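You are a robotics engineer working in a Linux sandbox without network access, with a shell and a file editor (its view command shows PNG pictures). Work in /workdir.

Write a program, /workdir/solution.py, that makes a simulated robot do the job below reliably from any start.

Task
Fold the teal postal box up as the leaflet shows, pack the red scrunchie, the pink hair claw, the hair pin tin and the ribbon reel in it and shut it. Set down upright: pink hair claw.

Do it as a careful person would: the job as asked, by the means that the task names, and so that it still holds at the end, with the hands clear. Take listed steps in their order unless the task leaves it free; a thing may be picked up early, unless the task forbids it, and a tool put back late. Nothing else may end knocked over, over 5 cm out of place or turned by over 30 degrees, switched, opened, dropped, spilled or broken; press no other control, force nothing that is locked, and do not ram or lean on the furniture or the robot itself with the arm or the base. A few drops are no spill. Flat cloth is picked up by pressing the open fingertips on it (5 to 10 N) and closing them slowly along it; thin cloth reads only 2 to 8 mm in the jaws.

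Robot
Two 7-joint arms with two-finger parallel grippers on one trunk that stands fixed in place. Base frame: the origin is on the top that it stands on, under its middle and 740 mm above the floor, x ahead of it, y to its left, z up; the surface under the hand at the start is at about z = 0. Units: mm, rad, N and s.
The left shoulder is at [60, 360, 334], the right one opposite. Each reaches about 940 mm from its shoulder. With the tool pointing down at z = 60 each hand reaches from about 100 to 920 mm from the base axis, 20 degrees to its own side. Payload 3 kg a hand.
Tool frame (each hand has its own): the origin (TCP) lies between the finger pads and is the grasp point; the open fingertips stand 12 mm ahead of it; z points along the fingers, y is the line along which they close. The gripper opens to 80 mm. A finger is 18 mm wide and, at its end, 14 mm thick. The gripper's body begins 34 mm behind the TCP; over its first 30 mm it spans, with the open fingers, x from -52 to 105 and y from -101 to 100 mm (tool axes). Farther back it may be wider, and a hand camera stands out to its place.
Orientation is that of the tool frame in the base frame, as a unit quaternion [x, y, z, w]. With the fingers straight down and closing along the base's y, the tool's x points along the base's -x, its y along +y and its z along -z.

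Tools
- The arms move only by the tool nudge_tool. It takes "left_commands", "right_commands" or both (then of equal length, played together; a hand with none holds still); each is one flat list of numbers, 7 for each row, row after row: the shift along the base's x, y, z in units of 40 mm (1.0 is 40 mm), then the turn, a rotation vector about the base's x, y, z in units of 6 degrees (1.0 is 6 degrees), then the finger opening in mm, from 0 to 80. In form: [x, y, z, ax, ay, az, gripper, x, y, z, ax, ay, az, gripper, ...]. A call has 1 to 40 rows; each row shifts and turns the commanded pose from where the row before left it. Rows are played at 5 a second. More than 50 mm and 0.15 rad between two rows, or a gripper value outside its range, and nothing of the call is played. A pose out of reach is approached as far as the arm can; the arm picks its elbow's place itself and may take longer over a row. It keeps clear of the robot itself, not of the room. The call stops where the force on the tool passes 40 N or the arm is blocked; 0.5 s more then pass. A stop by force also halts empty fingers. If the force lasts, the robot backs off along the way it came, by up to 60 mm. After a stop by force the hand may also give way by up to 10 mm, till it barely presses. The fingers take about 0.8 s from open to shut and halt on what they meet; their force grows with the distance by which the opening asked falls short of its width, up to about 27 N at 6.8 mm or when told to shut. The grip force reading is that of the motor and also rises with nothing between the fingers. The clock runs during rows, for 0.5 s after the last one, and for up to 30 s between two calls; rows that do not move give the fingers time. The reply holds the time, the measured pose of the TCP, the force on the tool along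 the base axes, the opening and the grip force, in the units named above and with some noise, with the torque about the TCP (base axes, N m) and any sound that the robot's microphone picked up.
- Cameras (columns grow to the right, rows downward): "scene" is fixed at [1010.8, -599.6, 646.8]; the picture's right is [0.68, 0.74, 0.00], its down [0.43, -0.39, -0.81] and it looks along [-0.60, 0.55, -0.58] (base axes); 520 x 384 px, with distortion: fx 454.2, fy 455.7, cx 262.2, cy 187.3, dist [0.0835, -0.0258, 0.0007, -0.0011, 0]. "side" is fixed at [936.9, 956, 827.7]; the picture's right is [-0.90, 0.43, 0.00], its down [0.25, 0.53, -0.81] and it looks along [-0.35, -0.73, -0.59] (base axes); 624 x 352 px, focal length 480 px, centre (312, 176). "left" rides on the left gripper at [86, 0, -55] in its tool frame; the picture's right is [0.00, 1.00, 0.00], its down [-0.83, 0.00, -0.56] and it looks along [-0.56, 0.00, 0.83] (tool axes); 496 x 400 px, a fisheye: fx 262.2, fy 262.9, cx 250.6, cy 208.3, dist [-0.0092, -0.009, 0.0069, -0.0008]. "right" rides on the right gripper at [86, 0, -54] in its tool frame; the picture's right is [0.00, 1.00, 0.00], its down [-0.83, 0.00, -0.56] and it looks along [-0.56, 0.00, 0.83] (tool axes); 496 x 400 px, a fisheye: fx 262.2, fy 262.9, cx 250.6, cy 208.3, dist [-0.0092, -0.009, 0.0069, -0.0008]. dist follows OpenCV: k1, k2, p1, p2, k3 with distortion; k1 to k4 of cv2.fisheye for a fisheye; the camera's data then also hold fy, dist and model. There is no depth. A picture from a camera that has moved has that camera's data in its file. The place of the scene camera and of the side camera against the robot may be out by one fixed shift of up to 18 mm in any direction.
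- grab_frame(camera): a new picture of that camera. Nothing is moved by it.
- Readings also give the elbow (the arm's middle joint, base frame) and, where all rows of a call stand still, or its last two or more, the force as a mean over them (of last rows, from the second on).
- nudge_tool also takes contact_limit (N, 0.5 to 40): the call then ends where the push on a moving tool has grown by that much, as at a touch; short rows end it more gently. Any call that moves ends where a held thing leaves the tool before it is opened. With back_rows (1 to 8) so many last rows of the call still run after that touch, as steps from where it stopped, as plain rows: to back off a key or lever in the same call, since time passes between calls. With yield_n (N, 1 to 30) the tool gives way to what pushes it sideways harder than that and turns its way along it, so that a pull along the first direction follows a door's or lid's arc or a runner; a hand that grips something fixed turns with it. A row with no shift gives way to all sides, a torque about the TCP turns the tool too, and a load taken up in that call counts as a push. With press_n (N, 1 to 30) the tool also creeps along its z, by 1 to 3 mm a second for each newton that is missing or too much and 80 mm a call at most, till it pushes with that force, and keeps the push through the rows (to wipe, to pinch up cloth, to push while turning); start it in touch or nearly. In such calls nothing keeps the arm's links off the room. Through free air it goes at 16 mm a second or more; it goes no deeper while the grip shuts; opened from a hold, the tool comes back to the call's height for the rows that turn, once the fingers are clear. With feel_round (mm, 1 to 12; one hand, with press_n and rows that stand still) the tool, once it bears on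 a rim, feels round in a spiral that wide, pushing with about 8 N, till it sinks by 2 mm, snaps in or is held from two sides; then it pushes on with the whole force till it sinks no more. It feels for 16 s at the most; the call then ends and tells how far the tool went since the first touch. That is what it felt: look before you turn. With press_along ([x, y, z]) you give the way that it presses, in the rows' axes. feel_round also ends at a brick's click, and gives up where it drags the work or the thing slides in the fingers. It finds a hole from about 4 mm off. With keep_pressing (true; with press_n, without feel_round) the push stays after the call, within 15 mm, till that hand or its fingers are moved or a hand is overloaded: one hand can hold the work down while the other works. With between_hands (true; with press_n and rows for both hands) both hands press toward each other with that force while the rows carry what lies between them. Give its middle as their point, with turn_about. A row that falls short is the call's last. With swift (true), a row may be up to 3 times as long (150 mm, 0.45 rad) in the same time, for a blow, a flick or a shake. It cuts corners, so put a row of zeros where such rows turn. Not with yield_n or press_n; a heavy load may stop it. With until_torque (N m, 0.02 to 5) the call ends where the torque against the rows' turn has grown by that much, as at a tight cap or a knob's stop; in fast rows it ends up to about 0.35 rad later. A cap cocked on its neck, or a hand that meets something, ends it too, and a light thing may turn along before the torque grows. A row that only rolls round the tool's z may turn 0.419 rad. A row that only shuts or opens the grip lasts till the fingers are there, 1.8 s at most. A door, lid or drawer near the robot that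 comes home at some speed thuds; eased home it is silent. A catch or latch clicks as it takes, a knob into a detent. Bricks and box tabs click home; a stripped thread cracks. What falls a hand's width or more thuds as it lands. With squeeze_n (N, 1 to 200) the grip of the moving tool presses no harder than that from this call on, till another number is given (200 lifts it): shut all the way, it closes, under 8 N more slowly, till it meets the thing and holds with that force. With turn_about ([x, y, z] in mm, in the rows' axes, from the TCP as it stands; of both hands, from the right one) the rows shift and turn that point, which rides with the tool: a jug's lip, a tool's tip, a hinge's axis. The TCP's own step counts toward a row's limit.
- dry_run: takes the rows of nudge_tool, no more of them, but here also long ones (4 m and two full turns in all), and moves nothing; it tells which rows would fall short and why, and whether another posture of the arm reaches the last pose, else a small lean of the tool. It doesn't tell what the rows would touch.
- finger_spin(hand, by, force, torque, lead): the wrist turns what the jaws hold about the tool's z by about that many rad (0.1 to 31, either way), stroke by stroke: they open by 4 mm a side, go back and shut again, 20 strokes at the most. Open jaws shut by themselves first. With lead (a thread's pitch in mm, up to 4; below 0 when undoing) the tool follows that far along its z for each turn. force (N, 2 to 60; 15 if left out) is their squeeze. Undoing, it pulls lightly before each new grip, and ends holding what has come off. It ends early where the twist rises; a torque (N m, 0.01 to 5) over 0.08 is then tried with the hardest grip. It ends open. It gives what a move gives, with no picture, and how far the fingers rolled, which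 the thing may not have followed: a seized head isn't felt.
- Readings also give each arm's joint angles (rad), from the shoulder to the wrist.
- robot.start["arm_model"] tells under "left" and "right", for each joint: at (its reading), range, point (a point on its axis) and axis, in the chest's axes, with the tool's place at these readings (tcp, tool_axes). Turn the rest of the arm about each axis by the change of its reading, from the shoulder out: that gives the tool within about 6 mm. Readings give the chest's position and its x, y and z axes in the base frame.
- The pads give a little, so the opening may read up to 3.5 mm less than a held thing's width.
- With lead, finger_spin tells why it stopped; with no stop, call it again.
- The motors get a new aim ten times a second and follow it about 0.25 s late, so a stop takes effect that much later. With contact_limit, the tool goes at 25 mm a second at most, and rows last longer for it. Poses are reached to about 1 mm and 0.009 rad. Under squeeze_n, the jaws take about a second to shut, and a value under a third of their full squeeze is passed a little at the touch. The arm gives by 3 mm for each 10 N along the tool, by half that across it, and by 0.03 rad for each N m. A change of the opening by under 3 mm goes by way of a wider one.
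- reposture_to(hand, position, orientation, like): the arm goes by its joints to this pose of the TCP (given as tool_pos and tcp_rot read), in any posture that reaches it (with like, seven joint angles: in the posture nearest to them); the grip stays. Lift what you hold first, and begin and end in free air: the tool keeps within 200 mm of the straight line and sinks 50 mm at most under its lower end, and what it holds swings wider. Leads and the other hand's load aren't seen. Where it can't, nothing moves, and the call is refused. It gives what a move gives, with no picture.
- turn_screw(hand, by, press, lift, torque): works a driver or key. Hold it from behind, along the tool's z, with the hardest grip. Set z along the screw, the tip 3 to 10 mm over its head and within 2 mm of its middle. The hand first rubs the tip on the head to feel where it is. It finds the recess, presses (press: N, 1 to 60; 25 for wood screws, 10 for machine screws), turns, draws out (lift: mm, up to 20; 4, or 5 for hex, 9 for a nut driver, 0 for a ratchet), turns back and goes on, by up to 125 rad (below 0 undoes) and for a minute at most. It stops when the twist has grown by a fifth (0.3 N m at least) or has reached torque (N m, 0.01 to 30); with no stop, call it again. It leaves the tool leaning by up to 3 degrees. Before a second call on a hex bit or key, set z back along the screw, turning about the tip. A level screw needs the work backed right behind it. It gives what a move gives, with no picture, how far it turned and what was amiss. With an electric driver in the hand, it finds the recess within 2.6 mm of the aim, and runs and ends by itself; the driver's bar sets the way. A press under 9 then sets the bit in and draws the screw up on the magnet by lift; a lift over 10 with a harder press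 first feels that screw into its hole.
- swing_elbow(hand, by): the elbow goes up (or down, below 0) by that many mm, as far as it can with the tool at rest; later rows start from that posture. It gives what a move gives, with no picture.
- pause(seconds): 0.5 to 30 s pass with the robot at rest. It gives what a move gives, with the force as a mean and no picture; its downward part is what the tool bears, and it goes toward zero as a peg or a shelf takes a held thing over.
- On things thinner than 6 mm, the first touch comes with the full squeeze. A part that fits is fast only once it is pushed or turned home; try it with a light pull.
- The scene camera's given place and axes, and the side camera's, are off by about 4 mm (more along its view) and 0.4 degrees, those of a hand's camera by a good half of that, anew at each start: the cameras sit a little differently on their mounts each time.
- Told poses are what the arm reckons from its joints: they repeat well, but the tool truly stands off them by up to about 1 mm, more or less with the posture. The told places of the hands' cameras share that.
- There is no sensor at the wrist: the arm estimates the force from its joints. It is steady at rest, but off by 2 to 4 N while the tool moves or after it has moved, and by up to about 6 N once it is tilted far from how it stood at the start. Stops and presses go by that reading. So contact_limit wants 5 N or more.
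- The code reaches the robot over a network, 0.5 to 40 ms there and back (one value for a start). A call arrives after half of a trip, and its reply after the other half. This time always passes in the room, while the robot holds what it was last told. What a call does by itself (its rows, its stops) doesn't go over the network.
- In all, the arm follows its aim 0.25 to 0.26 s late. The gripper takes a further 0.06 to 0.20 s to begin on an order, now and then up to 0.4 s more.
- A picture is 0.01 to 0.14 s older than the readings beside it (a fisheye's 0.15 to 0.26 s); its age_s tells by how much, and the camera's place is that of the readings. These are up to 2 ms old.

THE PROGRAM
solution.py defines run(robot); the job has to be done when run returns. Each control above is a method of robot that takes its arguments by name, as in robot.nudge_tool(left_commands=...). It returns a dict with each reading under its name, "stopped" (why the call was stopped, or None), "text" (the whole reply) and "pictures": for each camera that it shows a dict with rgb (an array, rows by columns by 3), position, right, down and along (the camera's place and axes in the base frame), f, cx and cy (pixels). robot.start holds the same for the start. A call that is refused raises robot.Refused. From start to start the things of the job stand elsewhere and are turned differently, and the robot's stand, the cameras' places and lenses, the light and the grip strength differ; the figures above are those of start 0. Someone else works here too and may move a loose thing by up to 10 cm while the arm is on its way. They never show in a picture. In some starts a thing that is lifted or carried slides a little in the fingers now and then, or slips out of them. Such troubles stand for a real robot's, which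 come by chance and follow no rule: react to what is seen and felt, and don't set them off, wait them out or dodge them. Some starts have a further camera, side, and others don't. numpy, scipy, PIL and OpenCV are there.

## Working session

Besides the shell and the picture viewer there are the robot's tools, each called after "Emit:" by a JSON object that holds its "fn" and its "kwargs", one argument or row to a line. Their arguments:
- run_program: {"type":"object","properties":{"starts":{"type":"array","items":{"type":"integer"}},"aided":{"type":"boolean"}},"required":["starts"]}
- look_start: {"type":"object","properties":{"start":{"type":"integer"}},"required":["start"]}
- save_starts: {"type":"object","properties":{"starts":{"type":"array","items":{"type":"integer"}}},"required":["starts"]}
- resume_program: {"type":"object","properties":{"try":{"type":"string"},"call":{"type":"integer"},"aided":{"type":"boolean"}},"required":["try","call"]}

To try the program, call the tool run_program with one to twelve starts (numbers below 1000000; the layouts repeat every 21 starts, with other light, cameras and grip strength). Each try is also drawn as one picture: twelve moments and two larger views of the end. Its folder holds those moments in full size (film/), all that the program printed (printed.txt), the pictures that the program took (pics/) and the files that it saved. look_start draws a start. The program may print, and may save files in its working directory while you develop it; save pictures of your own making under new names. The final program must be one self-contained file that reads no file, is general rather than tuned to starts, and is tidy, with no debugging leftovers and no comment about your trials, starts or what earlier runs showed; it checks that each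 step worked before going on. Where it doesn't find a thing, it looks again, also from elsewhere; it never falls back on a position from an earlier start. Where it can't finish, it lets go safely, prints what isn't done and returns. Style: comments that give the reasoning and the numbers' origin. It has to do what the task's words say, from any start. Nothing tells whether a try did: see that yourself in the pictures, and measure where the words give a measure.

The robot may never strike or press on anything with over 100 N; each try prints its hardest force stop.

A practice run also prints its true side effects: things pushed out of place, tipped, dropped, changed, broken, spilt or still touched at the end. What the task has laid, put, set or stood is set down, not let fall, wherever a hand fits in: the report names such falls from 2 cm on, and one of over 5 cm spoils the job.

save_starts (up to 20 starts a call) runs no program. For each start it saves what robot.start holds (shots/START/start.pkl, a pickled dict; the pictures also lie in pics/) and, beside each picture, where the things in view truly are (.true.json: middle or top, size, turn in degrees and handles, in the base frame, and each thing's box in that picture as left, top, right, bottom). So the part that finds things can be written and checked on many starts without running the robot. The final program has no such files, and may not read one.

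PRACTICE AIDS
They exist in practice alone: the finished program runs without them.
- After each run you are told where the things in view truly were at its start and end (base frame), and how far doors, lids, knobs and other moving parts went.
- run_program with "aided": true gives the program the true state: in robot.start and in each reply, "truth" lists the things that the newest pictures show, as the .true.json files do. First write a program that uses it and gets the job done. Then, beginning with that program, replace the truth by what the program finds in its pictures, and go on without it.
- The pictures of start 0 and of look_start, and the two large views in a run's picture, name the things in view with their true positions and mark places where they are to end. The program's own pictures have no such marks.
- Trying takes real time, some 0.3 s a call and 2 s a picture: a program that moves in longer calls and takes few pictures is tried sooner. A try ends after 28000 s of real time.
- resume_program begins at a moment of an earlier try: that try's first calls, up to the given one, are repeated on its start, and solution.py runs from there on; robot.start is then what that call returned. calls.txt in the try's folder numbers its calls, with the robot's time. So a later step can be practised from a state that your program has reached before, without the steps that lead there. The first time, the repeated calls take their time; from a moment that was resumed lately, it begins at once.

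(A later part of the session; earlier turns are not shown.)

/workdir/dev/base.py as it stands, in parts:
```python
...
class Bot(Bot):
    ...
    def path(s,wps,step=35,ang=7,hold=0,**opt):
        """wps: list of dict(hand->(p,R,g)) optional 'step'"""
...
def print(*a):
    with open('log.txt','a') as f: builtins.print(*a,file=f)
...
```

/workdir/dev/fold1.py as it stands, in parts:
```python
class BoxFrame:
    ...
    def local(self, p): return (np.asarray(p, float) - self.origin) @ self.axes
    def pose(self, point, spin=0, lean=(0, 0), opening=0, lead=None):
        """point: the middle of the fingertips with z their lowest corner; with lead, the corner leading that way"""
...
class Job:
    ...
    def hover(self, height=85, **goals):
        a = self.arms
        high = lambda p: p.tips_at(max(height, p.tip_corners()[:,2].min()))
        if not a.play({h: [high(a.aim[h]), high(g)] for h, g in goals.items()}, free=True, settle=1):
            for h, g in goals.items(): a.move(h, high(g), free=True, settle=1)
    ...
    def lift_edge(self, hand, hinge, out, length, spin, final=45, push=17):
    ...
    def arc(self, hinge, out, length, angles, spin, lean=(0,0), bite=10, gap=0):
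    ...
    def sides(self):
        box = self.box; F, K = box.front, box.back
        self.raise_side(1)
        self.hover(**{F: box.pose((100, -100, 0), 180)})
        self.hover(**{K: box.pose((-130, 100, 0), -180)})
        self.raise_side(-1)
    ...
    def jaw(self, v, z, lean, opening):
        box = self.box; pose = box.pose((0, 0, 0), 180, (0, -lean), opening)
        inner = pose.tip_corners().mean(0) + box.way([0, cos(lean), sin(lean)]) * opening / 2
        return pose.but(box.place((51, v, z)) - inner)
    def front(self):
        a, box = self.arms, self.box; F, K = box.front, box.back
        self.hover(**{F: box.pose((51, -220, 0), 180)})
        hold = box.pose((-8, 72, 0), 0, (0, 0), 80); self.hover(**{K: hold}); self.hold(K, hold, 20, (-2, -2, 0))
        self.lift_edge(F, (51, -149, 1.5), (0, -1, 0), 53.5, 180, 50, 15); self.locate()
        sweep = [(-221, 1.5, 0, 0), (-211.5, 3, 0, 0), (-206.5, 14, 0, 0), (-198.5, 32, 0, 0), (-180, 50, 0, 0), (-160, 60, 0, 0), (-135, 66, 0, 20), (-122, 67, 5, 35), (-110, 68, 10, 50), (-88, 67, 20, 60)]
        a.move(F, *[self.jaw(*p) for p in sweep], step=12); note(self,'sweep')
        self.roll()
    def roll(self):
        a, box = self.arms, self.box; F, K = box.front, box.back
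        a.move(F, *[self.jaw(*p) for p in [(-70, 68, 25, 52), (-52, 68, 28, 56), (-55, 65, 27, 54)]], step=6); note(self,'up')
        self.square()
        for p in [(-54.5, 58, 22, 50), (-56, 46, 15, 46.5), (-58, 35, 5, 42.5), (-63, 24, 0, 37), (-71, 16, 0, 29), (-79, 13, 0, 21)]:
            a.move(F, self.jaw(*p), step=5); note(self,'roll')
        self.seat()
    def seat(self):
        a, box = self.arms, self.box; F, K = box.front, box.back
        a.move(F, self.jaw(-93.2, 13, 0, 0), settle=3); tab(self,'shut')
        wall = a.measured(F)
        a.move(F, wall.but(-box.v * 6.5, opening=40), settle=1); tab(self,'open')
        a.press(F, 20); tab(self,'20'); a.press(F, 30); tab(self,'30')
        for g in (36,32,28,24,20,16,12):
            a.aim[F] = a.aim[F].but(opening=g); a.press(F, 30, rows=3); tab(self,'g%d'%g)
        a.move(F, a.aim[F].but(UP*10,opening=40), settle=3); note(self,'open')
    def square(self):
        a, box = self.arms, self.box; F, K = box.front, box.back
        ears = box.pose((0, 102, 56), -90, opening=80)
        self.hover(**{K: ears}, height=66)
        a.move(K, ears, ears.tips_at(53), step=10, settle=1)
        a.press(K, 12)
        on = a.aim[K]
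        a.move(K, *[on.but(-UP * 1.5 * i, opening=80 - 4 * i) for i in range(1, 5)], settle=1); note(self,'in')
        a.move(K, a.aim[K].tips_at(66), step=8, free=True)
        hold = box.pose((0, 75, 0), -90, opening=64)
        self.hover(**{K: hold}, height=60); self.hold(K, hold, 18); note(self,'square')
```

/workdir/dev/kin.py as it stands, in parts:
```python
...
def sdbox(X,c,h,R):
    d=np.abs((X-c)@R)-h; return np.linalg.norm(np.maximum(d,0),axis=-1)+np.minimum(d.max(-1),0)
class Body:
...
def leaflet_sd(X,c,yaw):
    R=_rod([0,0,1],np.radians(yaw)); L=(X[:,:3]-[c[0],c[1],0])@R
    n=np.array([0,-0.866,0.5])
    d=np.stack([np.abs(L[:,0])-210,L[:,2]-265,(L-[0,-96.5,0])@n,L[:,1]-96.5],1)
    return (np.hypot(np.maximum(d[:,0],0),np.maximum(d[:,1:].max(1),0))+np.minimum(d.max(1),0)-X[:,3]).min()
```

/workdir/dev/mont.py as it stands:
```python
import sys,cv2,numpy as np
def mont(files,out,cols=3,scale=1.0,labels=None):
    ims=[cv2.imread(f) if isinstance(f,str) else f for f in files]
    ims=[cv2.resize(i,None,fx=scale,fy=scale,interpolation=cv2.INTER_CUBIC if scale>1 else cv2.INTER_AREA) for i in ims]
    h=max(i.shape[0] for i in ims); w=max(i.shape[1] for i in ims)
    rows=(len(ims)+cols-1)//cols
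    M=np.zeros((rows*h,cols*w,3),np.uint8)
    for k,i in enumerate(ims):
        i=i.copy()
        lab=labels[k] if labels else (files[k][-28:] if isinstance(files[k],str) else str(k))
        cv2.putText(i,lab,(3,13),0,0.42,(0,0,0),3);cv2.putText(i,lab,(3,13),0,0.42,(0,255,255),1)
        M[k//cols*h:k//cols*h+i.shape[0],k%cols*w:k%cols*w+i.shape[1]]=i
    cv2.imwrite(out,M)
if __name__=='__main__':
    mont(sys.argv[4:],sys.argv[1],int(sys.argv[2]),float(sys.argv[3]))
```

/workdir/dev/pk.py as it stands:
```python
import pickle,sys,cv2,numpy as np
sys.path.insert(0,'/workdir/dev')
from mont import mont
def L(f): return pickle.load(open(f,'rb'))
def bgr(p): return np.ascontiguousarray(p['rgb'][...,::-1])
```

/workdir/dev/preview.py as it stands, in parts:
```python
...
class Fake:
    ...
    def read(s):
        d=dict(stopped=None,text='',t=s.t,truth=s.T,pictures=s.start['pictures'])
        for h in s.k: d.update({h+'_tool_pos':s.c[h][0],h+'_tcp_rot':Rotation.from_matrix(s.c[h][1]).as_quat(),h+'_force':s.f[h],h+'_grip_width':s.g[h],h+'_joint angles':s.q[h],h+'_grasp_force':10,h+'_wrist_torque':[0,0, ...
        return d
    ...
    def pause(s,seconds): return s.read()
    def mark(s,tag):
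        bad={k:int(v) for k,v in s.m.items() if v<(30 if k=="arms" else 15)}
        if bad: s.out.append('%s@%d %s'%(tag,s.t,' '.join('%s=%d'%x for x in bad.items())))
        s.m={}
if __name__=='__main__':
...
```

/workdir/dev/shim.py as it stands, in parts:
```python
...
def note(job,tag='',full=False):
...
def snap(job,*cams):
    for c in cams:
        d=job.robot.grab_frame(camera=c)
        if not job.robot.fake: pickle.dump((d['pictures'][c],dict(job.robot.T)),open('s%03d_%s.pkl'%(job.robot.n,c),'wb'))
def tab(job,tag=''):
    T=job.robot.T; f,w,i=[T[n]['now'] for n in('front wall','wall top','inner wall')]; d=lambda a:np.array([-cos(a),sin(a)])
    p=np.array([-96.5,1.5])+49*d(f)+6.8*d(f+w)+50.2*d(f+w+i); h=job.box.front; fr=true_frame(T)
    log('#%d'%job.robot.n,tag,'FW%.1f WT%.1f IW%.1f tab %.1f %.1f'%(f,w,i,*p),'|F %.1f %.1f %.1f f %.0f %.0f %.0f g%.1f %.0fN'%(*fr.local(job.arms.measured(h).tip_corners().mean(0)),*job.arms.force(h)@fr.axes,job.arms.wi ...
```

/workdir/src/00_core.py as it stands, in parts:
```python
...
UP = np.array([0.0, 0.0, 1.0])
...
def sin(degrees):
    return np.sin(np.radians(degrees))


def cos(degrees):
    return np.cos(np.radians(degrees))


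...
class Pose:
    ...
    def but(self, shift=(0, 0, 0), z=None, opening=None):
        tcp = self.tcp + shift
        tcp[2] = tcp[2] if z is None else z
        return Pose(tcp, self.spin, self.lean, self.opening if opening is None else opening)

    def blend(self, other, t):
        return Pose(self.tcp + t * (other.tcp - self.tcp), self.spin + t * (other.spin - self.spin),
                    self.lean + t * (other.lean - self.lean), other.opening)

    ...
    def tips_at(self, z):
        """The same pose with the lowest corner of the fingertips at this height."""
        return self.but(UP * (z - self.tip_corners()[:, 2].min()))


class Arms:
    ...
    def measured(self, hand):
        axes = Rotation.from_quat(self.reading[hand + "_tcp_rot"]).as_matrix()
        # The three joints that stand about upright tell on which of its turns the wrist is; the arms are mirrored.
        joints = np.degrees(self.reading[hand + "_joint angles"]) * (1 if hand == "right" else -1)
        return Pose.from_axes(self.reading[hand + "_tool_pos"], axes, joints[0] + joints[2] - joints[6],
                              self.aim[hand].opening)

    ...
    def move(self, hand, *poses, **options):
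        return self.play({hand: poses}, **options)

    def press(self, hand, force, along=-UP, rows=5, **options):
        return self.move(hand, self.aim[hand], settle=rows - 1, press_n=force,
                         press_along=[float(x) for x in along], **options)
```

```bash
cd /workdir; dev/log
```

```text
#1 t206 up box 528 62 3.8 LS79 RS79 LFE90 RFE90 LBE78 RBE78 FW88 WT21 IW63 |F 50 -79 52.2 f -1 2 4 g54 |K -8 72 3.4 f -3 7 20 g80
#5 t215 in box 528 62 3.7 LS88 RS86 |F 50 -79 51.9 f 1 3 2 g54 |K 1 102 44.5 f -5 2 14 g67
#10 t221 square box 528 62 3.7 LS84 RS84 |F 50 -79 51.9 f 0 3 3 g54 |K -1 75 3.3 f -7 3 20 g64
#11 t222 roll box 528 62 3.7 WT22 IW70 |F 50 -77 47.9 f 2 3 4 g51 |K -1 75 3.3 f -7 1 18 g64
#12 t223 roll box 528 62 3.8 FW89 IW86 |F 50 -78 39.4 f -1 1 6 g47 |K -1 75 3.3 f -6 2 19 g64
#13 t224 roll box 528 62 3.8 IW101 |F 50 -79 33.0 f -2 2 3 g43 |K -1 75 3.3 f -8 1 18 g64
#14 t225 roll box 528 62 3.8 IW111 |F 51 -80 26.8 f -2 3 10 g38 |K -1 75 3.3 f -7 1 18 g64
#15 t226 roll box 528 62 3.8 WT28 IW114 |F 51 -83 23.7 f -3 3 21 g32 |K -1 75 3.3 f -7 1 18 g64
#16 t227 roll box 528 62 3.8 LS86 RS86 WT38 IW116 |F 51 -86 18.3 f -2 5 18 g25 |K 0 75 3.5 f -4 0 17 g64
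#17 shut FW90.6 WT55.4 IW123.0 tab -89.5 4.1 |F 51.1 -93.3 12.5 f 0 1 4 g9.1 20N
#18 open FW90.0 WT46.3 IW119.2 tab -79.0 6.6 |F 50.2 -99.1 11.1 f 1 4 2 g40.7 1N
#19 20 FW90.4 WT47.8 IW117.6 tab -78.8 6.4 |F 50.6 -98.5 9.7 f -3 2 20 g40.5 1N
#20 30 FW90.5 WT55.7 IW109.1 tab -77.7 5.7 |F 51.0 -97.2 9.2 f -10 1 29 g40.3 0N
#21 g36 FW90.5 WT62.6 IW104.3 tab -79.1 4.6 |F 50.9 -97.0 8.5 f -8 -1 30 g36.7 0N
#22 g32 FW90.0 WT67.3 IW103.0 tab -81.8 3.6 |F 50.8 -97.1 8.1 f -6 2 30 g31.9 0N
#23 g28 FW89.9 WT71.0 IW101.5 tab -83.5 3.0 |F 50.8 -96.9 7.8 f -7 2 29 g28.1 0N
#24 g24 FW90.5 WT70.0 IW102.5 tab -83.5 2.9 |F 50.5 -96.0 7.7 f -9 4 31 g25.5 4N
#25 g20 FW90.6 WT69.7 IW103.3 tab -84.0 2.9 |F 50.8 -95.2 7.7 f -9 5 28 g22.6 8N
#26 g16 FW90.2 WT69.3 IW105.6 tab -85.7 2.9 |F 50.8 -94.3 7.8 f -6 6 30 g18.2 4N
#27 g12 FW90.6 WT68.8 IW107.0 tab -86.5 2.8 |F 50.9 -93.7 7.8 f -8 9 29 g15.6 7N
#28 t243 open box 528 61 3.8 LS88 RS88 WT69 IW98 |F 51 -98 8.4 f 2 6 10 g40 |K 2 75 3.7 f 3 -1 17 g64
```

```bash
cd /workdir; dev/mk <<'E'
    job.robot.strict=False; tab(job,'start')
    for k in range(2):
      for g in (8,4,0,5,8,11,14):
        a.aim[F]=a.aim[F].but(opening=g); a.press(F,30,rows=6); tab(job,'g%d'%g)
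    note(job)
E
```

```text
(no output)
```

Emit:
{"fn": "resume_program", "kwargs": {
  "try": "042_start4",
  "call": 120,
  "aided": true
}}

```text
start 4: the program ran to its end; ended at 267 s after 14 calls; force stops 0; side effects: post box is still touched; post box roll is still touched; post box right side is still touched; post box left side is still touched; picture: runs/043_start4/film.png
truly, at the start (base frame, mm): teal postal box middle [526.0, 61.0, 2.0], turned 5.0 degrees; red scrunchie middle [495.0, -223.0, 14.0], its own corners [[517.0, -240.0, 14.0], [516.0, -204.0, 13.0], [472.0, -204.0, 13.0], [471.0, -238.0, 14.0]], 73% lying open; teal postal box inside top [526.0, 63.0, 3.0], turned 5.0 degrees; pink hair claw middle [491.0, -305.0, 19.0], turned 87.0 degrees; hair pin tin middle [401.0, -301.0, 14.0], turned 87.0 degrees; ribbon reel middle [405.0, -219.0, 15.0], turned 87.0 degrees; teal postal box right side middle [642.0, 71.0, 2.0], turned to 0.0 degrees (shut 90.0, open 0.0); teal postal box right back ear middle [632.0, 191.0, 2.0], turned to 0.0 degrees (shut 90.0, open 0.0); teal postal box back wall middle [516.0, 182.0, 2.0], turned to -0.0 degrees (shut 90.0, open 0.0); teal postal box right front ear middle [652.0, -51.0, 2.0], turned to -0.0 degrees (shut 90.0, open 0.0); teal postal box front wall middle [536.0, -60.0, 2.0], turned to -0.0 degrees (shut 90.0, open 0.0); order tray middle [448.0, -262.0, 6.0], turned 87.0 degrees; teal postal box right lid wing middle [612.0, 310.0, 2.0], turned to 0.0 degrees (shut 90.0, open 0.0); teal postal box wall top middle [539.0, -87.0, 2.0], turned to -0.0 degrees (shut 90.0, open 0.0); teal postal box left side middle [411.0, 52.0, 2.0], turned to 0.0 degrees (shut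 90.0, open 0.0); teal postal box lid middle [507.0, 298.0, 2.0], turned to 0.0 degrees (shut 90.0, open 0.0)
truly, at the end (base frame, mm): teal postal box middle [528.0, 61.0, 1.0], turned 4.0 degrees; red scrunchie middle [495.0, -223.0, 14.0], its own corners [[517.0, -240.0, 14.0], [516.0, -204.0, 13.0], [472.0, -204.0, 13.0], [471.0, -238.0, 14.0]], 73% lying open; teal postal box inside top [528.0, 62.0, 3.0], turned 4.0 degrees; pink hair claw middle [491.0, -305.0, 19.0], turned 87.0 degrees; hair pin tin middle [401.0, -301.0, 14.0], turned 87.0 degrees; ribbon reel middle [405.0, -219.0, 15.0], turned 87.0 degrees; teal postal box right front ear middle [597.0, -28.0, 26.0], turned to 89.6 degrees (shut 90.0, open 0.0); teal postal box back wall middle [520.0, 182.0, 2.0], turned to 0.2 degrees (shut 90.0, open 0.0); teal postal box front wall middle [535.0, -36.0, 26.0], turned to 89.3 degrees (shut 90.0, open 0.0); teal postal box inner wall middle [534.0, -29.0, 27.0], turned to 89.9 degrees (shut 90.0, open 0.0); teal postal box wall top middle [535.0, -33.0, 51.0], turned to 89.2 degrees (shut 90.0, open 0.0); teal postal box right back ear middle [586.0, 164.0, 26.0], turned to 78.0 degrees (shut 90.0, open 0.0); teal postal box left back ear middle [457.0, 155.0, 26.0], turned to 77.6 degrees (shut 90.0, open 0.0); teal postal box right side middle [620.0, 67.0, 26.0], turned to 89.1 degrees (shut 90.0, open 0.0); teal postal box left front ear middle [472.0, -37.0, 27.0], turned to 89.6 degrees (shut 90.0, open 0.0); teal postal box left side middle [437.0, 54.0, 26.0], turned to 89.1 degrees (shut 90.0, open 0.0)
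truly, parts that move: teal postal box right side turns from 90 (shut) to 0 (open) degrees: 0 at the start, 0 to 89.1 on the way, 89.1 at the end; teal postal box right back ear turns from 90 (shut) to 0 (open) degrees: 0 at the start, 0 to 78.6 on the way, 78 at the end; teal postal box back wall turns from 90 (shut) to 0 (open) degrees: -0 at the start, -0 to 0.2 on the way, 0.2 at the end; teal postal box right front ear turns from 90 (shut) to 0 (open) degrees: -0 at the start, -0 to 90.7 on the way, 89.6 at the end; teal postal box front wall turns from 90 (shut) to 0 (open) degrees: -0 at the start, -0 to 90.6 on the way, 89.3 at the end; teal postal box right lid wing turns from 90 (shut) to 0 (open) degrees: 0 at the start, 0 to 0 on the way, 0 at the end; teal postal box wall top turns from 90 (shut) to 0 (open) degrees: -0 at the start, -0 to 89.2 on the way, 89.2 at the end; teal postal box left side turns from 90 (shut) to 0 (open) degrees: 0 at the start, 0 to 89.1 on the way, 89.1 at the end
```

```bash
cd /workdir; dev/log
```

```text
#0 start FW90.6 WT68.8 IW107.0 tab -86.5 2.8 |F 51.0 -93.6 7.9 f -8 9 29 g15.6 8N
#1 g8 FW89.9 WT78.5 IW101.9 tab -90.2 1.7 |F 51.0 -93.4 6.9 f -6 10 28 g9.5 5N
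  TXT 2 heard: click, click
#2 g4 FW89.9 WT80.0 IW100.5 tab -90.2 1.5 |F 51.0 -93.4 6.7 f -8 9 30 g9.3 14N
#3 g0 FW89.9 WT80.1 IW100.4 tab -90.2 1.5 |F 50.9 -93.4 6.7 f -8 9 30 g9.1 24N
#4 g5 FW89.9 WT80.3 IW100.2 tab -90.2 1.5 |F 51.0 -93.4 6.7 f -9 9 33 g9.3 15N
#5 g8 FW89.9 WT81.3 IW99.2 tab -90.2 1.3 |F 51.1 -93.3 6.6 f -8 10 30 g9.5 6N
#6 g11 FW89.5 WT83.8 IW96.1 tab -89.6 1.1 |F 51.1 -93.8 6.3 f -8 8 30 g11.2 0N
#7 g14 FW89.4 WT85.1 IW94.0 tab -88.9 1.0 |F 51.2 -93.9 6.2 f -8 8 29 g14.2 0N
#8 g8 FW89.5 WT86.9 IW93.6 tab -90.1 0.7 |F 51.2 -93.5 5.9 f -8 7 30 g9.9 3N
#9 g4 FW89.6 WT87.5 IW93.1 tab -90.2 0.6 |F 51.3 -93.3 5.9 f -6 6 31 g9.3 13N
#10 g0 FW89.6 WT87.7 IW92.9 tab -90.2 0.6 |F 51.2 -93.3 5.9 f -5 7 32 g9.1 24N
#11 g5 FW89.7 WT88.0 IW92.6 tab -90.2 0.6 |F 51.3 -93.3 5.8 f -5 7 28 g9.3 15N
#12 g8 FW89.5 WT88.1 IW92.4 tab -90.1 0.6 |F 51.2 -93.4 5.8 f -4 7 30 g9.5 5N
#13 g11 FW89.5 WT89.2 IW90.8 tab -89.7 0.5 |F 51.5 -93.9 5.6 f -7 6 30 g11.0 0N
#14 g14 FW89.3 WT89.2 IW89.9 tab -88.9 0.5 |F 51.6 -94.0 5.7 f -5 8 30 g14.1 0N
#14 t267  box 528 61 4.0 LS89 RS89 LFE90 RFE90 LBE78 RBE78 FW89 WT89 IW90 |F 52 -94 5.7 f -5 8 30 g14 |K 3 75 3.8 f 5 -3 14 g64
```

```bash
cd /workdir; python3 - <<'E'
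s=open('dev/fold1.py').read()
i=s.index("    def roll(self):")
s=s[:i]+'''    def roll(self):
        a, box = self.arms, self.box; F, K = box.front, box.back
        a.move(F, *[self.jaw(*p) for p in [(-70, 68, 25, 52), (-52, 68, 28, 56), (-55, 65, 27, 54)]], step=6); note(self,'up')
        self.square()
        a.move(F, *[self.jaw(*p) for p in [(-54.5, 58, 22, 50), (-56, 46, 15, 46.5), (-58, 35, 5, 42.5), (-63, 24, 0, 37)]], step=5, settle=1); note(self,'roll')
        a.move(K, a.aim[K].but(UP * 8, opening=70), a.aim[K].but(opening=70).tips_at(66), step=8, free=True)
        hold = box.pose((0, 75, 0), -90, opening=70)
        self.hover(**{K: hold}, height=60); self.hold(K, hold, 15); note(self,'held')
        a.move(F, *[self.jaw(*p) for p in [(-71, 16, 0, 29), (-79, 14, 0, 21)]], step=4, settle=1); note(self,'roll')
        self.seat()
    def seat(self):
        a, box = self.arms, self.box; F, K = box.front, box.back
        a.move(F, self.jaw(-93.2, 13, 0, 0), settle=3); tab(self,'shut')
        a.move(F, a.measured(F).but(opening=26), settle=1)
        a.press(F, 20); a.press(F, 30); tab(self,'30')
        for k in range(3):
            a.move(F, *[a.aim[F].but(opening=g) for g in np.repeat([22, 18, 14, 10, 6, 2, 14, 14][4 * (k > 0):], 3)], press_n=30, press_along=[0,0,-1]); tab(self,'cycle')
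        a.move(F, a.aim[F].but(UP*8), free=True); self.locate(); box = self.box
        a.move(K, a.aim[K].tips_at(75), free=True)
        a.move(F, a.aim[F].but(opening=0), settle=2)
        a.move(F, a.aim[F].but(-box.v * 80), step=15); note(self,'dragged')
        a.move(F, a.aim[F].but(opening=30), a.aim[F].but(opening=30).tips_at(75), free=True); note(self,'open'); self.locate()
    def square(self):
        a, box = self.arms, self.box; F, K = box.front, box.back
        ears = box.pose((0, 102, 56), -90, opening=80)
        self.hover(**{K: ears}, height=66)
        a.move(K, ears, ears.tips_at(53), step=10, settle=1)
        a.press(K, 12)
        on = a.aim[K]
        a.move(K, *[on.but(-UP * 1.3 * i, opening=80 - 4 * i) for i in range(1, 5)], settle=1); note(self,'in')
        a.press(K, 14); note(self,'square')
    def fold_up(self, hand, hinge, out, length, spin, lean, final, dwell=10):
        a, box = self.arms, self.box
        hinge = np.array(hinge, float); out = np.array(out, float); lead = -out - 0.3 * UP
        a.move(hand, box.pose(hinge + out * (length + 5) + UP * 20, spin, lean, lead=lead), free=True)
        a.move(hand, box.pose(hinge + out * (length + 4) + UP * 5, spin, lean, lead=lead), *self.arc(hinge, out, length, np.linspace(20, final, 17), spin, lean), step=12, settle=2)
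        if dwell: self.robot.pause(seconds=dwell)
        note(self,'bent')
        back = self.arc(hinge, out, length, np.linspace(final, 0.5 * final, 5)[1:], spin, lean)
        a.move(hand, *back, back[-1].tips_at(70), step=20, free=True); note(self,'free')
        self.locate()
    def wings(self):
        a, box = self.arms, self.box; F, K = box.front, box.back
        for side in (1, -1):
            box = self.box
            hold = box.pose((-45, 210, 0), 235, (-9, -20), 80) if side > 0 else box.pose((60, 218, 0), 180, (0, 0), 80)
            if side < 0: self.hover(**{F: box.pose((30, 60, 0), 180)})
            self.hover(**{K: box.pose((140 * side, 215, 0), -180)}); self.hover(**{F: hold})
            self.hold(F, hold, 20, (-4 * (side < 0), 0, 0)); note(self,'held')
            self.lift_edge(K, (87.2 * side, 220, 1.5), (side, 0, 0), 41.3, -180)
            self.fold_up(K, (87.2 * side, 288, 1.5), (side, 0, 0), 41.3, -180, (0, 10), 155)
    def flap(self):
        a, box = self.arms, self.box; F, K = box.front, box.back
        hold = box.pose((10, 215, 0), 90, (0, 0), 80)
        self.hover(**{K: box.pose((-10, 380, 0), -90)}); self.hover(**{F: hold})
        self.hold(F, hold, 20); note(self,'held')
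        self.lift_edge(K, (-10, 328.6, 1.5), (0, 1, 0), 41, -90)
        self.fold_up(K, (-50, 328.6, 1.5), (0, 1, 0), 41, -90, (0, 20), 130)
'''
open('dev/fold1.py','w').write(s)
s=open('dev/shim.py').read()
s=s.replace("def tab(job,tag=''):\n","def tab(job,tag=''):\n    if job.robot.fake: return\n")
open('dev/shim.py','w').write(s)
s=open('dev/preview.py').read()
s=s.replace("    def mark(s,tag):\n","    def mark(s,tag):\n        if tag=='dragged':\n            y=np.radians(s.box['yaw']); s.box['centre']=[s.box['centre'][0]+80*np.sin(y),s.box['centre'][1]-80*np.cos(y),2]; s.out=[]\n")
open('dev/preview.py','w').write(s)
E
dev/mk <<'E'
    job.hover(330,**{K:box.pose((-60,130,330),0,(30,0),80),F:box.pose((0,-250,330),90)}); snap(job,K); job.locate(); job.sides(); job.ears(); job.front(); job.wings(); job.flap()
E
python3 dev/preview.py 4
```

```text
4 t=314 dragged@211 arms=-8; held@222 arms=16; lift@231 arms=27; lift@237 arms=27; bent@243 arms=11; free@245 arms=19; held@256 arms=-14; edge 3.0@263 arms=-15; lift@265 arms=-22; edge 3.0@269 arms=-15; lift@271 arms=-22; bent@278 arms=-12; free@279 arms=-20; held@290 arms=-33; bent@312 arms=13; free@314 arms=18
```

```bash
cd /workdir; cat > dev/pair.py <<'E'
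import sys; sys.path.insert(0,'/workdir/dev')
from pk import *; from kin import *
ns={}; exec(open('/workdir/src/00_core.py').read()+open('/workdir/dev/fold1.py').read(),ns)
Pose,BoxFrame=ns['Pose'],ns['BoxFrame']
ST=L('/workdir/shots/4/start.pkl'); KN={h:Kin(ST,h) for h in('left','right')}
def frame(x,y,yaw): return BoxFrame((x,y),(-np.sin(np.radians(yaw)),np.cos(np.radians(yaw))))
def body(h,p):
    k=KN[h]; q=k.q0.copy(); p0=Pose(k.t,0)
    for t in np.linspace(0,1,9)[1:]:
        b=p0.blend(p,t); q,e=k.ik(q,b.tcp,b.axes)
    B=Body(k,q,p.opening); B.q=q; B.e=e; B.margin=np.degrees(np.minimum(q-k.rng[:,0],k.rng[:,1]-q)).min(); return B
def clear(A,B): return min(A.sd(B.X),B.sd(A.X))
def which(A,B):
    d=np.linalg.norm(A.X[:,None,:3]-B.X[:,:3],axis=2)-A.X[:,3:]-B.X[:,3]; i,j=np.unravel_index(d.argmin(),d.shape); return i,j,A.X[i].round(),B.X[j].round()
def walls(B,box,W):
    X=np.vstack([B.H,B.F[B.F[:,2]>12]]); Lc=box.local(X); S=B.S[:B.nfore]
    return min(min(sdbox(Lc,np.array(c),np.array(h),np.eye(3)).min(),(sdbox(box.local(S[:,:3]),np.array(c),np.array(h),np.eye(3))-S[:,3]).min()) for c,h in W)
SIDES=[((s*92,0,26),(2,93,26)) for s in(-1,1)]+[((s*65,100,25),(28,7,25)) for s in(-1,1)]+[((0,-93,26),(92,5,26))]
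E
cat > tmp/t.py <<'E'
import sys; sys.path.insert(0,'/workdir/dev')
from pair import *
import itertools
for y in (-20,60):
  box=frame(530,y,3); leaf=((190,50),92)
  Ks=[body('left',p) for p in (box.pose((-140,220,0),-180),box.pose((-122,220,30),-180),box.pose((-60,288,15),-180,(0,10)))]
  B=body('right',box.pose((60,218,3),180,(0,0),80)); print([ (round(clear(B,k)),which(B,k)) for k in Ks],B.e,B.q.round(2))
  for lean in ((0,10),(0,20),(-10,15)):
    Ks=[body('left',p) for p in (box.pose((-140,220,0),-180,lean),box.pose((-122,220,30),-180,lean),box.pose((-60,288,15),-180,(0,20)))]
    print(lean,[round(clear(B,k)) for k in Ks],[round(leaflet_sd(k.M,*leaf)) for k in Ks])
E
python3 tmp/t.py
```

```text
[(-14, (np.int64(10), np.int64(7), array([472., 164., 222.,  58.]), array([379., 192., 219.,  54.]))), (-26, (np.int64(10), np.int64(7), array([472., 164., 222.,  58.]), array([397., 193., 249.,  54.]))), (-14, (np.int64(125), np.int64(273), array([550., 288.,  75.,   0.]), array([550., 292.,  75.,   0.])))] 0.015349320684151733 [ 0.59  1.19  0.39  1.08 -0.45  0.96 -2.19]
(0, 10) [5, -6, -14] [50, 92, 143]
(0, 20) [23, 10, -14] [64, 95, 143]
(-10, 15) [46, 26, -14] [20, 62, 143]
[(-31, (np.int64(10), np.int64(7), array([450., 234., 222.,  58.]), array([379., 272., 219.,  54.]))), (-41, (np.int64(10), np.int64(7), array([450., 234., 222.,  58.]), array([397., 273., 249.,  54.]))), (-35, (np.int64(10), np.int64(10), array([450., 234., 222.,  58.]), array([396., 287., 249.,  58.])))] 15.107545975198946 [ 0.89  1.57  0.03  0.28 -0.03  1.25 -2.3 ]
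(0, 10) [-6, -18, -15] [72, 102, 168]
(0, 20) [-68, -38, -15] [76, 102, 168]
(-10, 15) [-61, -50, -15] [51, 71, 168]
```

```bash
cd /workdir; nproc; cat > tmp/t.py <<'E'
import os; os.environ['OMP_NUM_THREADS']='1'; os.environ['OPENBLAS_NUM_THREADS']='1'
import sys; sys.path.insert(0,'/workdir/dev')
from pair import *
import itertools
from multiprocessing import Pool
leaf=((190,50),92); boxes=[frame(530,0,0),frame(520,-35,6)]
WING=lambda s:[((s*87,240,22),(4,85,22))]
def score(B,box,W): return min(2*walls(B,box,W)+14,leaflet_sd(B.M,*leaf),2*B.margin,(B.q[3]-0.47)*70,3*B.H[:,2].min())
task=sys.argv[1]
if task=='near':
    W=SIDES+WING(1)
    KO={(v,l,sp):(lambda b,v=v,l=l,sp=sp:[b.pose((-140,v,0),sp,l),b.pose((-122,v,30),sp,l),b.pose((-60,292,15),sp,l)]) for v in(230,250) for l in((0,10),(0,20),(-8,15)) for sp in (-180,-90)}
    FO={(u,v,sp,l):0 for u in(20,40,60) for v in (200,220) for sp in (60,90,135,180,225) for l in((0,0),(0,-12),(0,-22),(10,-18))}
elif task=='far':
    W=SIDES
    KO={(v,l,sp):(lambda b,v=v,l=l,sp=sp:[b.pose((140,v,0),sp,l),b.pose((122,v,30),sp,l),b.pose((60,292,15),sp,l)]) for v in(230,250) for l in((0,0),(0,10),(0,20)) for sp in (-180,-90)}
    FO={(u,v,sp,l):0 for u in(-20,-40,-60) for v in (200,220) for sp in (0,60,90,135,225) for l in((0,0),(0,-12),(0,-22),(-10,-18))}
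def f(k): 
    Bs=[body('right',b.pose((k[0],k[1],3),k[2],k[3],80)) for b in boxes]; s=min(score(B,b,W) for B,b in zip(Bs,boxes))
    if s<15: return []
    return [(round(min(s,KS[o],min(clear(B,x) for B,xs in zip(Bs,KB[o]) for x in xs))),round(s),k,o) for o in KO]
KB={o:[[body('left',p) for p in g(b)] for b in boxes] for o,g in KO.items()}; KS={o:min(score(x,b,SIDES) for xs,b in zip(KB[o],boxes) for x in xs) for o in KO}
print({o:round(s) for o,s in KS.items()})
R=sorted(sum(Pool().map(f,list(FO)),[]),reverse=True)
for o in KO: print(o,[r[:3] for r in R if r[3]==o][:3])
E
time python3 tmp/t.py near; python3 tmp/t.py far
```

```text
2
{(230, (0, 10), -180): 20, (230, (0, 10), -90): -3, (230, (0, 20), -180): 0, (230, (0, 20), -90): -5, (230, (-8, 15), -180): 1, (230, (-8, 15), -90): -14, (250, (0, 10), -180): 18, (250, (0, 10), -90): -4, (250, (0, 20), -180): 0, (250, (0, 20), -90): -6, (250, (-8, 15), -180): 0, (250, (-8, 15), -90): -15}
(230, (0, 10), -180) [(12, 21, (20, 220, 135, (10, -18))), (0, 26, (20, 220, 135, (0, -22))), (-4, 35, (20, 220, 135, (0, -12)))]
(230, (0, 10), -90) [(-3, 21, (20, 220, 135, (10, -18))), (-10, 26, (20, 220, 135, (0, -22))), (-14, 18, (60, 220, 180, (0, -12)))]
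(230, (0, 20), -180) [(-39, 17, (60, 220, 90, (0, -12))), (-41, 18, (60, 220, 180, (0, -12))), (-42, 24, (60, 200, 90, (0, 0)))]
(230, (0, 20), -90) [(-47, 15, (20, 200, 60, (0, -12))), (-51, 17, (60, 220, 90, (0, -12))), (-52, 18, (60, 220, 180, (0, -12)))]
(230, (-8, 15), -180) [(1, 24, (60, 200, 90, (0, 0))), (1, 21, (20, 220, 135, (10, -18))), (1, 18, (60, 220, 180, (0, -12)))]
(230, (-8, 15), -90) [(-38, 17, (60, 220, 90, (0, -12))), (-39, 15, (20, 200, 60, (0, -12))), (-43, 24, (60, 200, 90, (0, 0)))]
(250, (0, 10), -180) [(17, 21, (20, 220, 135, (10, -18))), (5, 26, (20, 220, 135, (0, -22))), (-3, 35, (20, 220, 135, (0, -12)))]
(250, (0, 10), -90) [(-4, 21, (20, 220, 135, (10, -18))), (-5, 18, (60, 220, 180, (0, -12))), (-10, 26, (20, 220, 135, (0, -22)))]
(250, (0, 20), -180) [(-30, 17, (60, 220, 90, (0, -12))), (-31, 18, (60, 220, 180, (0, -12))), (-32, 15, (20, 200, 60, (0, -12)))]
(250, (0, 20), -90) [(-29, 15, (20, 200, 60, (0, -12))), (-36, 18, (60, 220, 180, (0, -12))), (-36, 17, (60, 220, 90, (0, -12)))]
(250, (-8, 15), -180) [(-18, 17, (60, 220, 90, (0, -12))), (-22, 24, (60, 200, 90, (0, 0))), (-22, 18, (60, 220, 180, (0, -12)))]
(250, (-8, 15), -90) [(-24, 15, (20, 200, 60, (0, -12))), (-28, 17, (60, 220, 90, (0, -12))), (-32, 18, (60, 220, 180, (0, -12)))]
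{(230, (0, 0), -180): 79, (230, (0, 0), -90): 78, (230, (0, 10), -180): 74, (230, (0, 10), -90): 74, (230, (0, 20), -180): 38, (230, (0, 20), -90): 75, (250, (0, 0), -180): 79, (250, (0, 0), -90): 78, (250, (0, 10), -180): 74, (250, (0, 10), -90): 74, (250, (0, 20), -180): 38, (250, (0, 20), -90): 75}
(230, (0, 0), -180) [(25, 25, (-60, 200, 60, (-10, -18))), (12, 46, (-60, 220, 60, (-10, -18))), (7, 42, (-60, 200, 225, (-10, -18)))]
(230, (0, 0), -90) [(17, 25, (-60, 200, 60, (-10, -18))), (12, 42, (-60, 200, 225, (-10, -18))), (0, 46, (-60, 220, 60, (-10, -18)))]
(230, (0, 10), -180) [(27, 46, (-60, 220, 60, (-10, -18))), (25, 25, (-60, 200, 60, (-10, -18))), (20, 42, (-60, 200, 225, (-10, -18)))]
(230, (0, 10), -90) [(25, 25, (-60, 200, 60, (-10, -18))), (20, 46, (-60, 220, 60, (-10, -18))), (12, 42, (-60, 200, 225, (-10, -18)))]
(230, (0, 20), -180) [(38, 46, (-60, 220, 60, (-10, -18))), (30, 30, (-60, 220, 60, (0, -22))), (27, 51, (-60, 220, 225, (-10, -18)))]
(230, (0, 20), -90) [(41, 46, (-60, 220, 60, (-10, -18))), (30, 30, (-60, 220, 60, (0, -22))), (25, 25, (-60, 200, 60, (-10, -18)))]
(250, (0, 0), -180) [(25, 25, (-60, 200, 60, (-10, -18))), (12, 46, (-60, 220, 60, (-10, -18))), (7, 42, (-60, 200, 225, (-10, -18)))]
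(250, (0, 0), -90) [(17, 25, (-60, 200, 60, (-10, -18))), (12, 42, (-60, 200, 225, (-10, -18))), (0, 46, (-60, 220, 60, (-10, -18)))]
(250, (0, 10), -180) [(27, 46, (-60, 220, 60, (-10, -18))), (25, 25, (-60, 200, 60, (-10, -18))), (20, 42, (-60, 200, 225, (-10, -18)))]
(250, (0, 10), -90) [(25, 25, (-60, 200, 60, (-10, -18))), (20, 46, (-60, 220, 60, (-10, -18))), (17, 24, (-20, 200, 90, (0, -22)))]
(250, (0, 20), -180) [(38, 46, (-60, 220, 60, (-10, -18))), (30, 30, (-60, 220, 60, (0, -22))), (27, 51, (-60, 220, 225, (-10, -18)))]
(250, (0, 20), -90) [(41, 46, (-60, 220, 60, (-10, -18))), (30, 30, (-60, 220, 60, (0, -22))), (25, 25, (-60, 200, 60, (-10, -18)))]
real	0m4.290s
user	0m6.152s
sys	0m0.502s
```

```bash
cd /workdir; python3 - <<'E'
s=open('tmp/t.py').read()
s=s.replace("for v in(230,250) for l in((0,10),(0,20),(-8,15)) for sp in (-180,-90)}","for v in(250,) for l in((0,0),(0,10),(-8,5),(-15,0)) for sp in (-180,-160,0,20)}")
s=s.replace("for u in(20,40,60) for v in (200,220) for sp in (60,90,135,180,225) for l in((0,0),(0,-12),(0,-22),(10,-18))}","for u in(20,35,50) for v in (220,235) for sp in (90,120,150,180,225) for l in((0,-12),(0,-22),(10,-18),(15,-10),(18,-18))}")
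s=s.replace("print({o:round(s)","print([(o,[x.q.round(1) for x in KB[o][0][::2]]) for o in list(KO)[4:8:2]]);print({o:round(s)")
open('tmp/t.py','w').write(s)
E
python3 tmp/t.py near; python3 -c "
import sys; sys.path.insert(0,'dev')
from pair import *
print(KN['left'].rng.T)"
```

```text
[((250, (0, 10), -180), [array([-0.3,  0.4,  0.5,  2.8,  0.4, -0.1, -3.3]), array([-0.3,  0.4,  0.4,  2.6,  0.2,  0.1, -3.2])]), ((250, (0, 10), 0), [array([-0.1,  0.4,  0.5,  2.8,  0.9, -0. , -0.6]), array([-0. ,  0.4,  0.2,  2.6,  0.6,  0.2, -0.4])])]
{(250, (0, 0), -180): 22, (250, (0, 0), -160): 21, (250, (0, 0), 0): 8, (250, (0, 0), 20): 13, (250, (0, 10), -180): 18, (250, (0, 10), -160): 18, (250, (0, 10), 0): 7, (250, (0, 10), 20): 15, (250, (-8, 5), -180): -12, (250, (-8, 5), -160): -14, (250, (-8, 5), 0): -17, (250, (-8, 5), 20): -17, (250, (-15, 0), -180): 25, (250, (-15, 0), -160): 26, (250, (-15, 0), 0): -21, (250, (-15, 0), 20): -16}
(250, (0, 0), -180) [(14, 27, (20, 220, 150, (18, -18))), (10, 31, (35, 220, 150, (10, -18))), (6, 27, (20, 235, 150, (18, -18)))]
(250, (0, 0), -160) [(7, 20, (50, 220, 180, (15, -10))), (6, 19, (50, 235, 180, (18, -18))), (2, 31, (35, 235, 150, (10, -18)))]
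(250, (0, 0), 0) [(8, 36, (20, 235, 180, (18, -18))), (8, 33, (35, 235, 180, (18, -18))), (8, 31, (35, 220, 150, (10, -18)))]
(250, (0, 0), 20) [(13, 20, (50, 220, 180, (15, -10))), (13, 19, (50, 235, 180, (18, -18))), (12, 28, (50, 235, 180, (10, -18)))]
(250, (0, 10), -180) [(18, 31, (35, 235, 150, (10, -18))), (18, 31, (35, 220, 150, (10, -18))), (18, 27, (20, 220, 150, (18, -18)))]
(250, (0, 10), -160) [(17, 20, (50, 220, 180, (15, -10))), (17, 19, (50, 235, 180, (18, -18))), (13, 28, (50, 235, 180, (10, -18)))]
(250, (0, 10), 0) [(7, 33, (35, 235, 180, (18, -18))), (7, 27, (20, 220, 150, (18, -18))), (7, 20, (50, 220, 180, (15, -10)))]
(250, (0, 10), 20) [(15, 19, (50, 235, 180, (18, -18))), (9, 33, (35, 235, 180, (18, -18))), (8, 20, (50, 220, 180, (15, -10)))]
(250, (-8, 5), -180) [(-12, 51, (20, 220, 150, (0, -12))), (-12, 49, (20, 235, 150, (0, -12))), (-12, 42, (20, 235, 150, (0, -22)))]
(250, (-8, 5), -160) [(-14, 51, (20, 220, 150, (0, -12))), (-14, 49, (20, 235, 150, (0, -12))), (-14, 48, (35, 235, 180, (0, -12)))]
(250, (-8, 5), 0) [(-17, 51, (20, 220, 150, (0, -12))), (-17, 49, (20, 235, 150, (0, -12))), (-17, 48, (35, 235, 180, (0, -12)))]
(250, (-8, 5), 20) [(-17, 51, (20, 220, 150, (0, -12))), (-17, 49, (20, 235, 150, (0, -12))), (-17, 48, (35, 235, 180, (0, -12)))]
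(250, (-15, 0), -180) [(25, 40, (35, 220, 150, (0, -22))), (25, 34, (20, 220, 150, (10, -18))), (25, 31, (35, 235, 150, (10, -18)))]
(250, (-15, 0), -160) [(21, 28, (50, 235, 180, (10, -18))), (20, 31, (35, 235, 150, (10, -18))), (20, 20, (50, 220, 180, (15, -10)))]
(250, (-15, 0), 0) [(-21, 51, (20, 220, 150, (0, -12))), (-21, 49, (20, 235, 150, (0, -12))), (-21, 48, (35, 235, 180, (0, -12)))]
(250, (-15, 0), 20) [(-16, 51, (20, 220, 150, (0, -12))), (-16, 49, (20, 235, 150, (0, -12))), (-16, 48, (35, 235, 180, (0, -12)))]
[[-2.86234 -1.72788 -2.86234  0.10472 -2.86234 -0.57596 -3.64774]
 [ 2.86234  1.72788  2.86234  3.03687  2.86234  3.12414  2.07694]]
```

```bash
cd /workdir; python3 - <<'E'
s=open('dev/fold1.py').read()
i=s.index("    def wings(self):")
s=s[:i]+'''    def wings(self):
        a, box = self.arms, self.box; F, K = box.front, box.back
        for side in (1, -1):
            box = self.box
            hold = box.pose((-58, 222, 0), 60, (-12, -18), 80) if side > 0 else box.pose((35, 222, 0), 150, (14, -18), 80)
            self.hover(**{K: box.pose((140 * side, 255, 0), -180)}); self.hover(**{F: hold.but(-box.v * 100)}); self.hover(**{F: hold}, height=65)
            self.hold(F, hold, 20, (-4 * (side < 0), 0, 0)); note(self,'held')
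            self.lift_edge(K, (87.2 * side, 245, 1.5), (side, 0, 0), 41.3, -180)
            self.fold_up(K, (87.2 * side, 288, 1.5), (side, 0, 0), 41.3, -180, (0, 10), 155)
            self.hover(**{F: hold.but(-box.v * 150)}, height=65)
    def flap(self):
        a, box = self.arms, self.box; F, K = box.front, box.back
        hold = box.pose((10, 222, 0), 90, (0, -10), 80)
        self.hover(**{K: box.pose((-10, 380, 0), -90)}); self.hover(**{F: hold.but(-box.v * 100)}); self.hover(**{F: hold})
        self.hold(F, hold, 20); note(self,'held')
        self.lift_edge(K, (-10, 328.6, 1.5), (0, 1, 0), 41, -90)
        self.fold_up(K, (-40, 328.6, 1.5), (0, 1, 0), 41, -90, (0, 20), 130)
'''
s=s.replace("a.move(K, a.aim[K].tips_at(75), free=True)","self.hover(**{K: a.aim[K].but(box.v * 100)}, height=62)")
open('dev/fold1.py','w').write(s)
E
dev/mk <<'E'
    job.hover(330,**{K:box.pose((-60,130,330),0,(30,0),80),F:box.pose((0,-250,330),90)}); snap(job,K); job.locate(); job.sides(); job.ears(); job.front(); job.wings(); job.flap()
E
python3 dev/preview.py 4
dev/mk <<'E'
    job.roll(); job.wings(); job.flap(); snap(job,'scene')
E
```

```text
4 t=322 dragged@212 arms=-8; bent@247 arms=26; held@263 arms=29; lift@271 arms=29; lift@278 arms=29; bent@284 arms=23; free@286 arms=28
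```

Emit:
{"fn": "resume_program", "kwargs": {
  "try": "031_start4",
  "call": 93,
  "aided": true
}}

```text
start 4: the program ran to its end; ended at 388 s after 94 calls; force stops 1, the hardest at 40 N; side effects: post box lid is still touched; picture: runs/044_start4/film.png
truly, at the start (base frame, mm): teal postal box middle [526.0, 61.0, 2.0], turned 5.0 degrees; red scrunchie middle [495.0, -223.0, 14.0], its own corners [[517.0, -240.0, 14.0], [516.0, -204.0, 13.0], [472.0, -204.0, 13.0], [471.0, -238.0, 14.0]], 73% lying open; teal postal box inside top [526.0, 63.0, 3.0], turned 5.0 degrees; pink hair claw middle [491.0, -305.0, 19.0], turned 87.0 degrees; hair pin tin middle [401.0, -301.0, 14.0], turned 87.0 degrees; ribbon reel middle [405.0, -219.0, 15.0], turned 87.0 degrees; teal postal box right side middle [642.0, 71.0, 2.0], turned to 0.0 degrees (shut 90.0, open 0.0); teal postal box right back ear middle [632.0, 191.0, 2.0], turned to 0.0 degrees (shut 90.0, open 0.0); teal postal box back wall middle [516.0, 182.0, 2.0], turned to -0.0 degrees (shut 90.0, open 0.0); teal postal box right front ear middle [652.0, -51.0, 2.0], turned to -0.0 degrees (shut 90.0, open 0.0); teal postal box front wall middle [536.0, -60.0, 2.0], turned to -0.0 degrees (shut 90.0, open 0.0); order tray middle [448.0, -262.0, 6.0], turned 87.0 degrees; teal postal box right lid wing middle [612.0, 310.0, 2.0], turned to 0.0 degrees (shut 90.0, open 0.0); teal postal box wall top middle [539.0, -87.0, 2.0], turned to -0.0 degrees (shut 90.0, open 0.0); teal postal box left side middle [411.0, 52.0, 2.0], turned to 0.0 degrees (shut 90.0, open 0.0); teal postal box lid middle [507.0, 298.0, 2.0], turned to 0.0 degrees (shut 90.0, open 0.0)
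truly, at the end (base frame, mm): teal postal box middle [526.0, -17.0, 2.0], turned 1.0 degrees; red scrunchie middle [495.0, -223.0, 14.0], its own corners [[517.0, -240.0, 14.0], [516.0, -204.0, 13.0], [472.0, -204.0, 13.0], [471.0, -238.0, 14.0]], 73% lying open; teal postal box inside top [526.0, -15.0, 3.0], turned 1.0 degrees; pink hair claw middle [491.0, -305.0, 19.0], turned 87.0 degrees; hair pin tin middle [401.0, -301.0, 14.0], turned 87.0 degrees; ribbon reel middle [405.0, -219.0, 15.0], turned 87.0 degrees; teal postal box lid middle [522.0, 221.0, 2.0], turned to 0.0 degrees (shut 90.0, open 0.0); teal postal box lid flap middle [520.0, 328.0, 14.0], turned to 36.8 degrees (shut 90.0, open 0.0); teal postal box right lid wing middle [610.0, 225.0, 21.0], turned to 88.0 degrees (shut 90.0, open 0.0); teal postal box back wall middle [524.0, 105.0, 2.0], turned to -0.0 degrees (shut 90.0, open 0.0); teal postal box left lid wing middle [417.0, 222.0, 8.0], turned to 20.4 degrees (shut 90.0, open 0.0); teal postal box right back ear middle [590.0, 84.0, 27.0], turned to 76.9 degrees (shut 90.0, open 0.0); teal postal box left back ear middle [459.0, 82.0, 27.0], turned to 76.5 degrees (shut 90.0, open 0.0); teal scrunchie middle [365.0, 508.0, 14.0], its own corners [[377.0, 483.0, 15.0], [388.0, 525.0, 13.0], [345.0, 528.0, 13.0], [352.0, 482.0, 14.0]], 71% lying open; small dish middle [365.0, 550.0, 5.0], turned 90.0 degrees; teal postal box right side middle [618.0, -15.0, 26.0], turned to 88.8 degrees (shut 90.0, open 0.0)
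truly, parts that move: teal postal box right side turns from 90 (shut) to 0 (open) degrees: 0 at the start, 0 to 90 on the way, 88.8 at the end; teal postal box right back ear turns from 90 (shut) to 0 (open) degrees: 0 at the start, 0 to 78.9 on the way, 76.9 at the end; teal postal box back wall turns from 90 (shut) to 0 (open) degrees: -0 at the start, -0.2 to 0.1 on the way, -0 at the end; teal postal box right front ear turns from 90 (shut) to 0 (open) degrees: -0 at the start, -0 to 90.8 on the way, 89.6 at the end; teal postal box front wall turns from 90 (shut) to 0 (open) degrees: -0 at the start, -0 to 90.6 on the way, 89.5 at the end; teal postal box right lid wing turns from 90 (shut) to 0 (open) degrees: 0 at the start, 0 to 147.9 on the way, 88 at the end; teal postal box wall top turns from 90 (shut) to 0 (open) degrees: -0 at the start, -0 to 83.7 on the way, 82.3 at the end; teal postal box left side turns from 90 (shut) to 0 (open) degrees: 0 at the start, 0 to 91.9 on the way, 88.8 at the end
```

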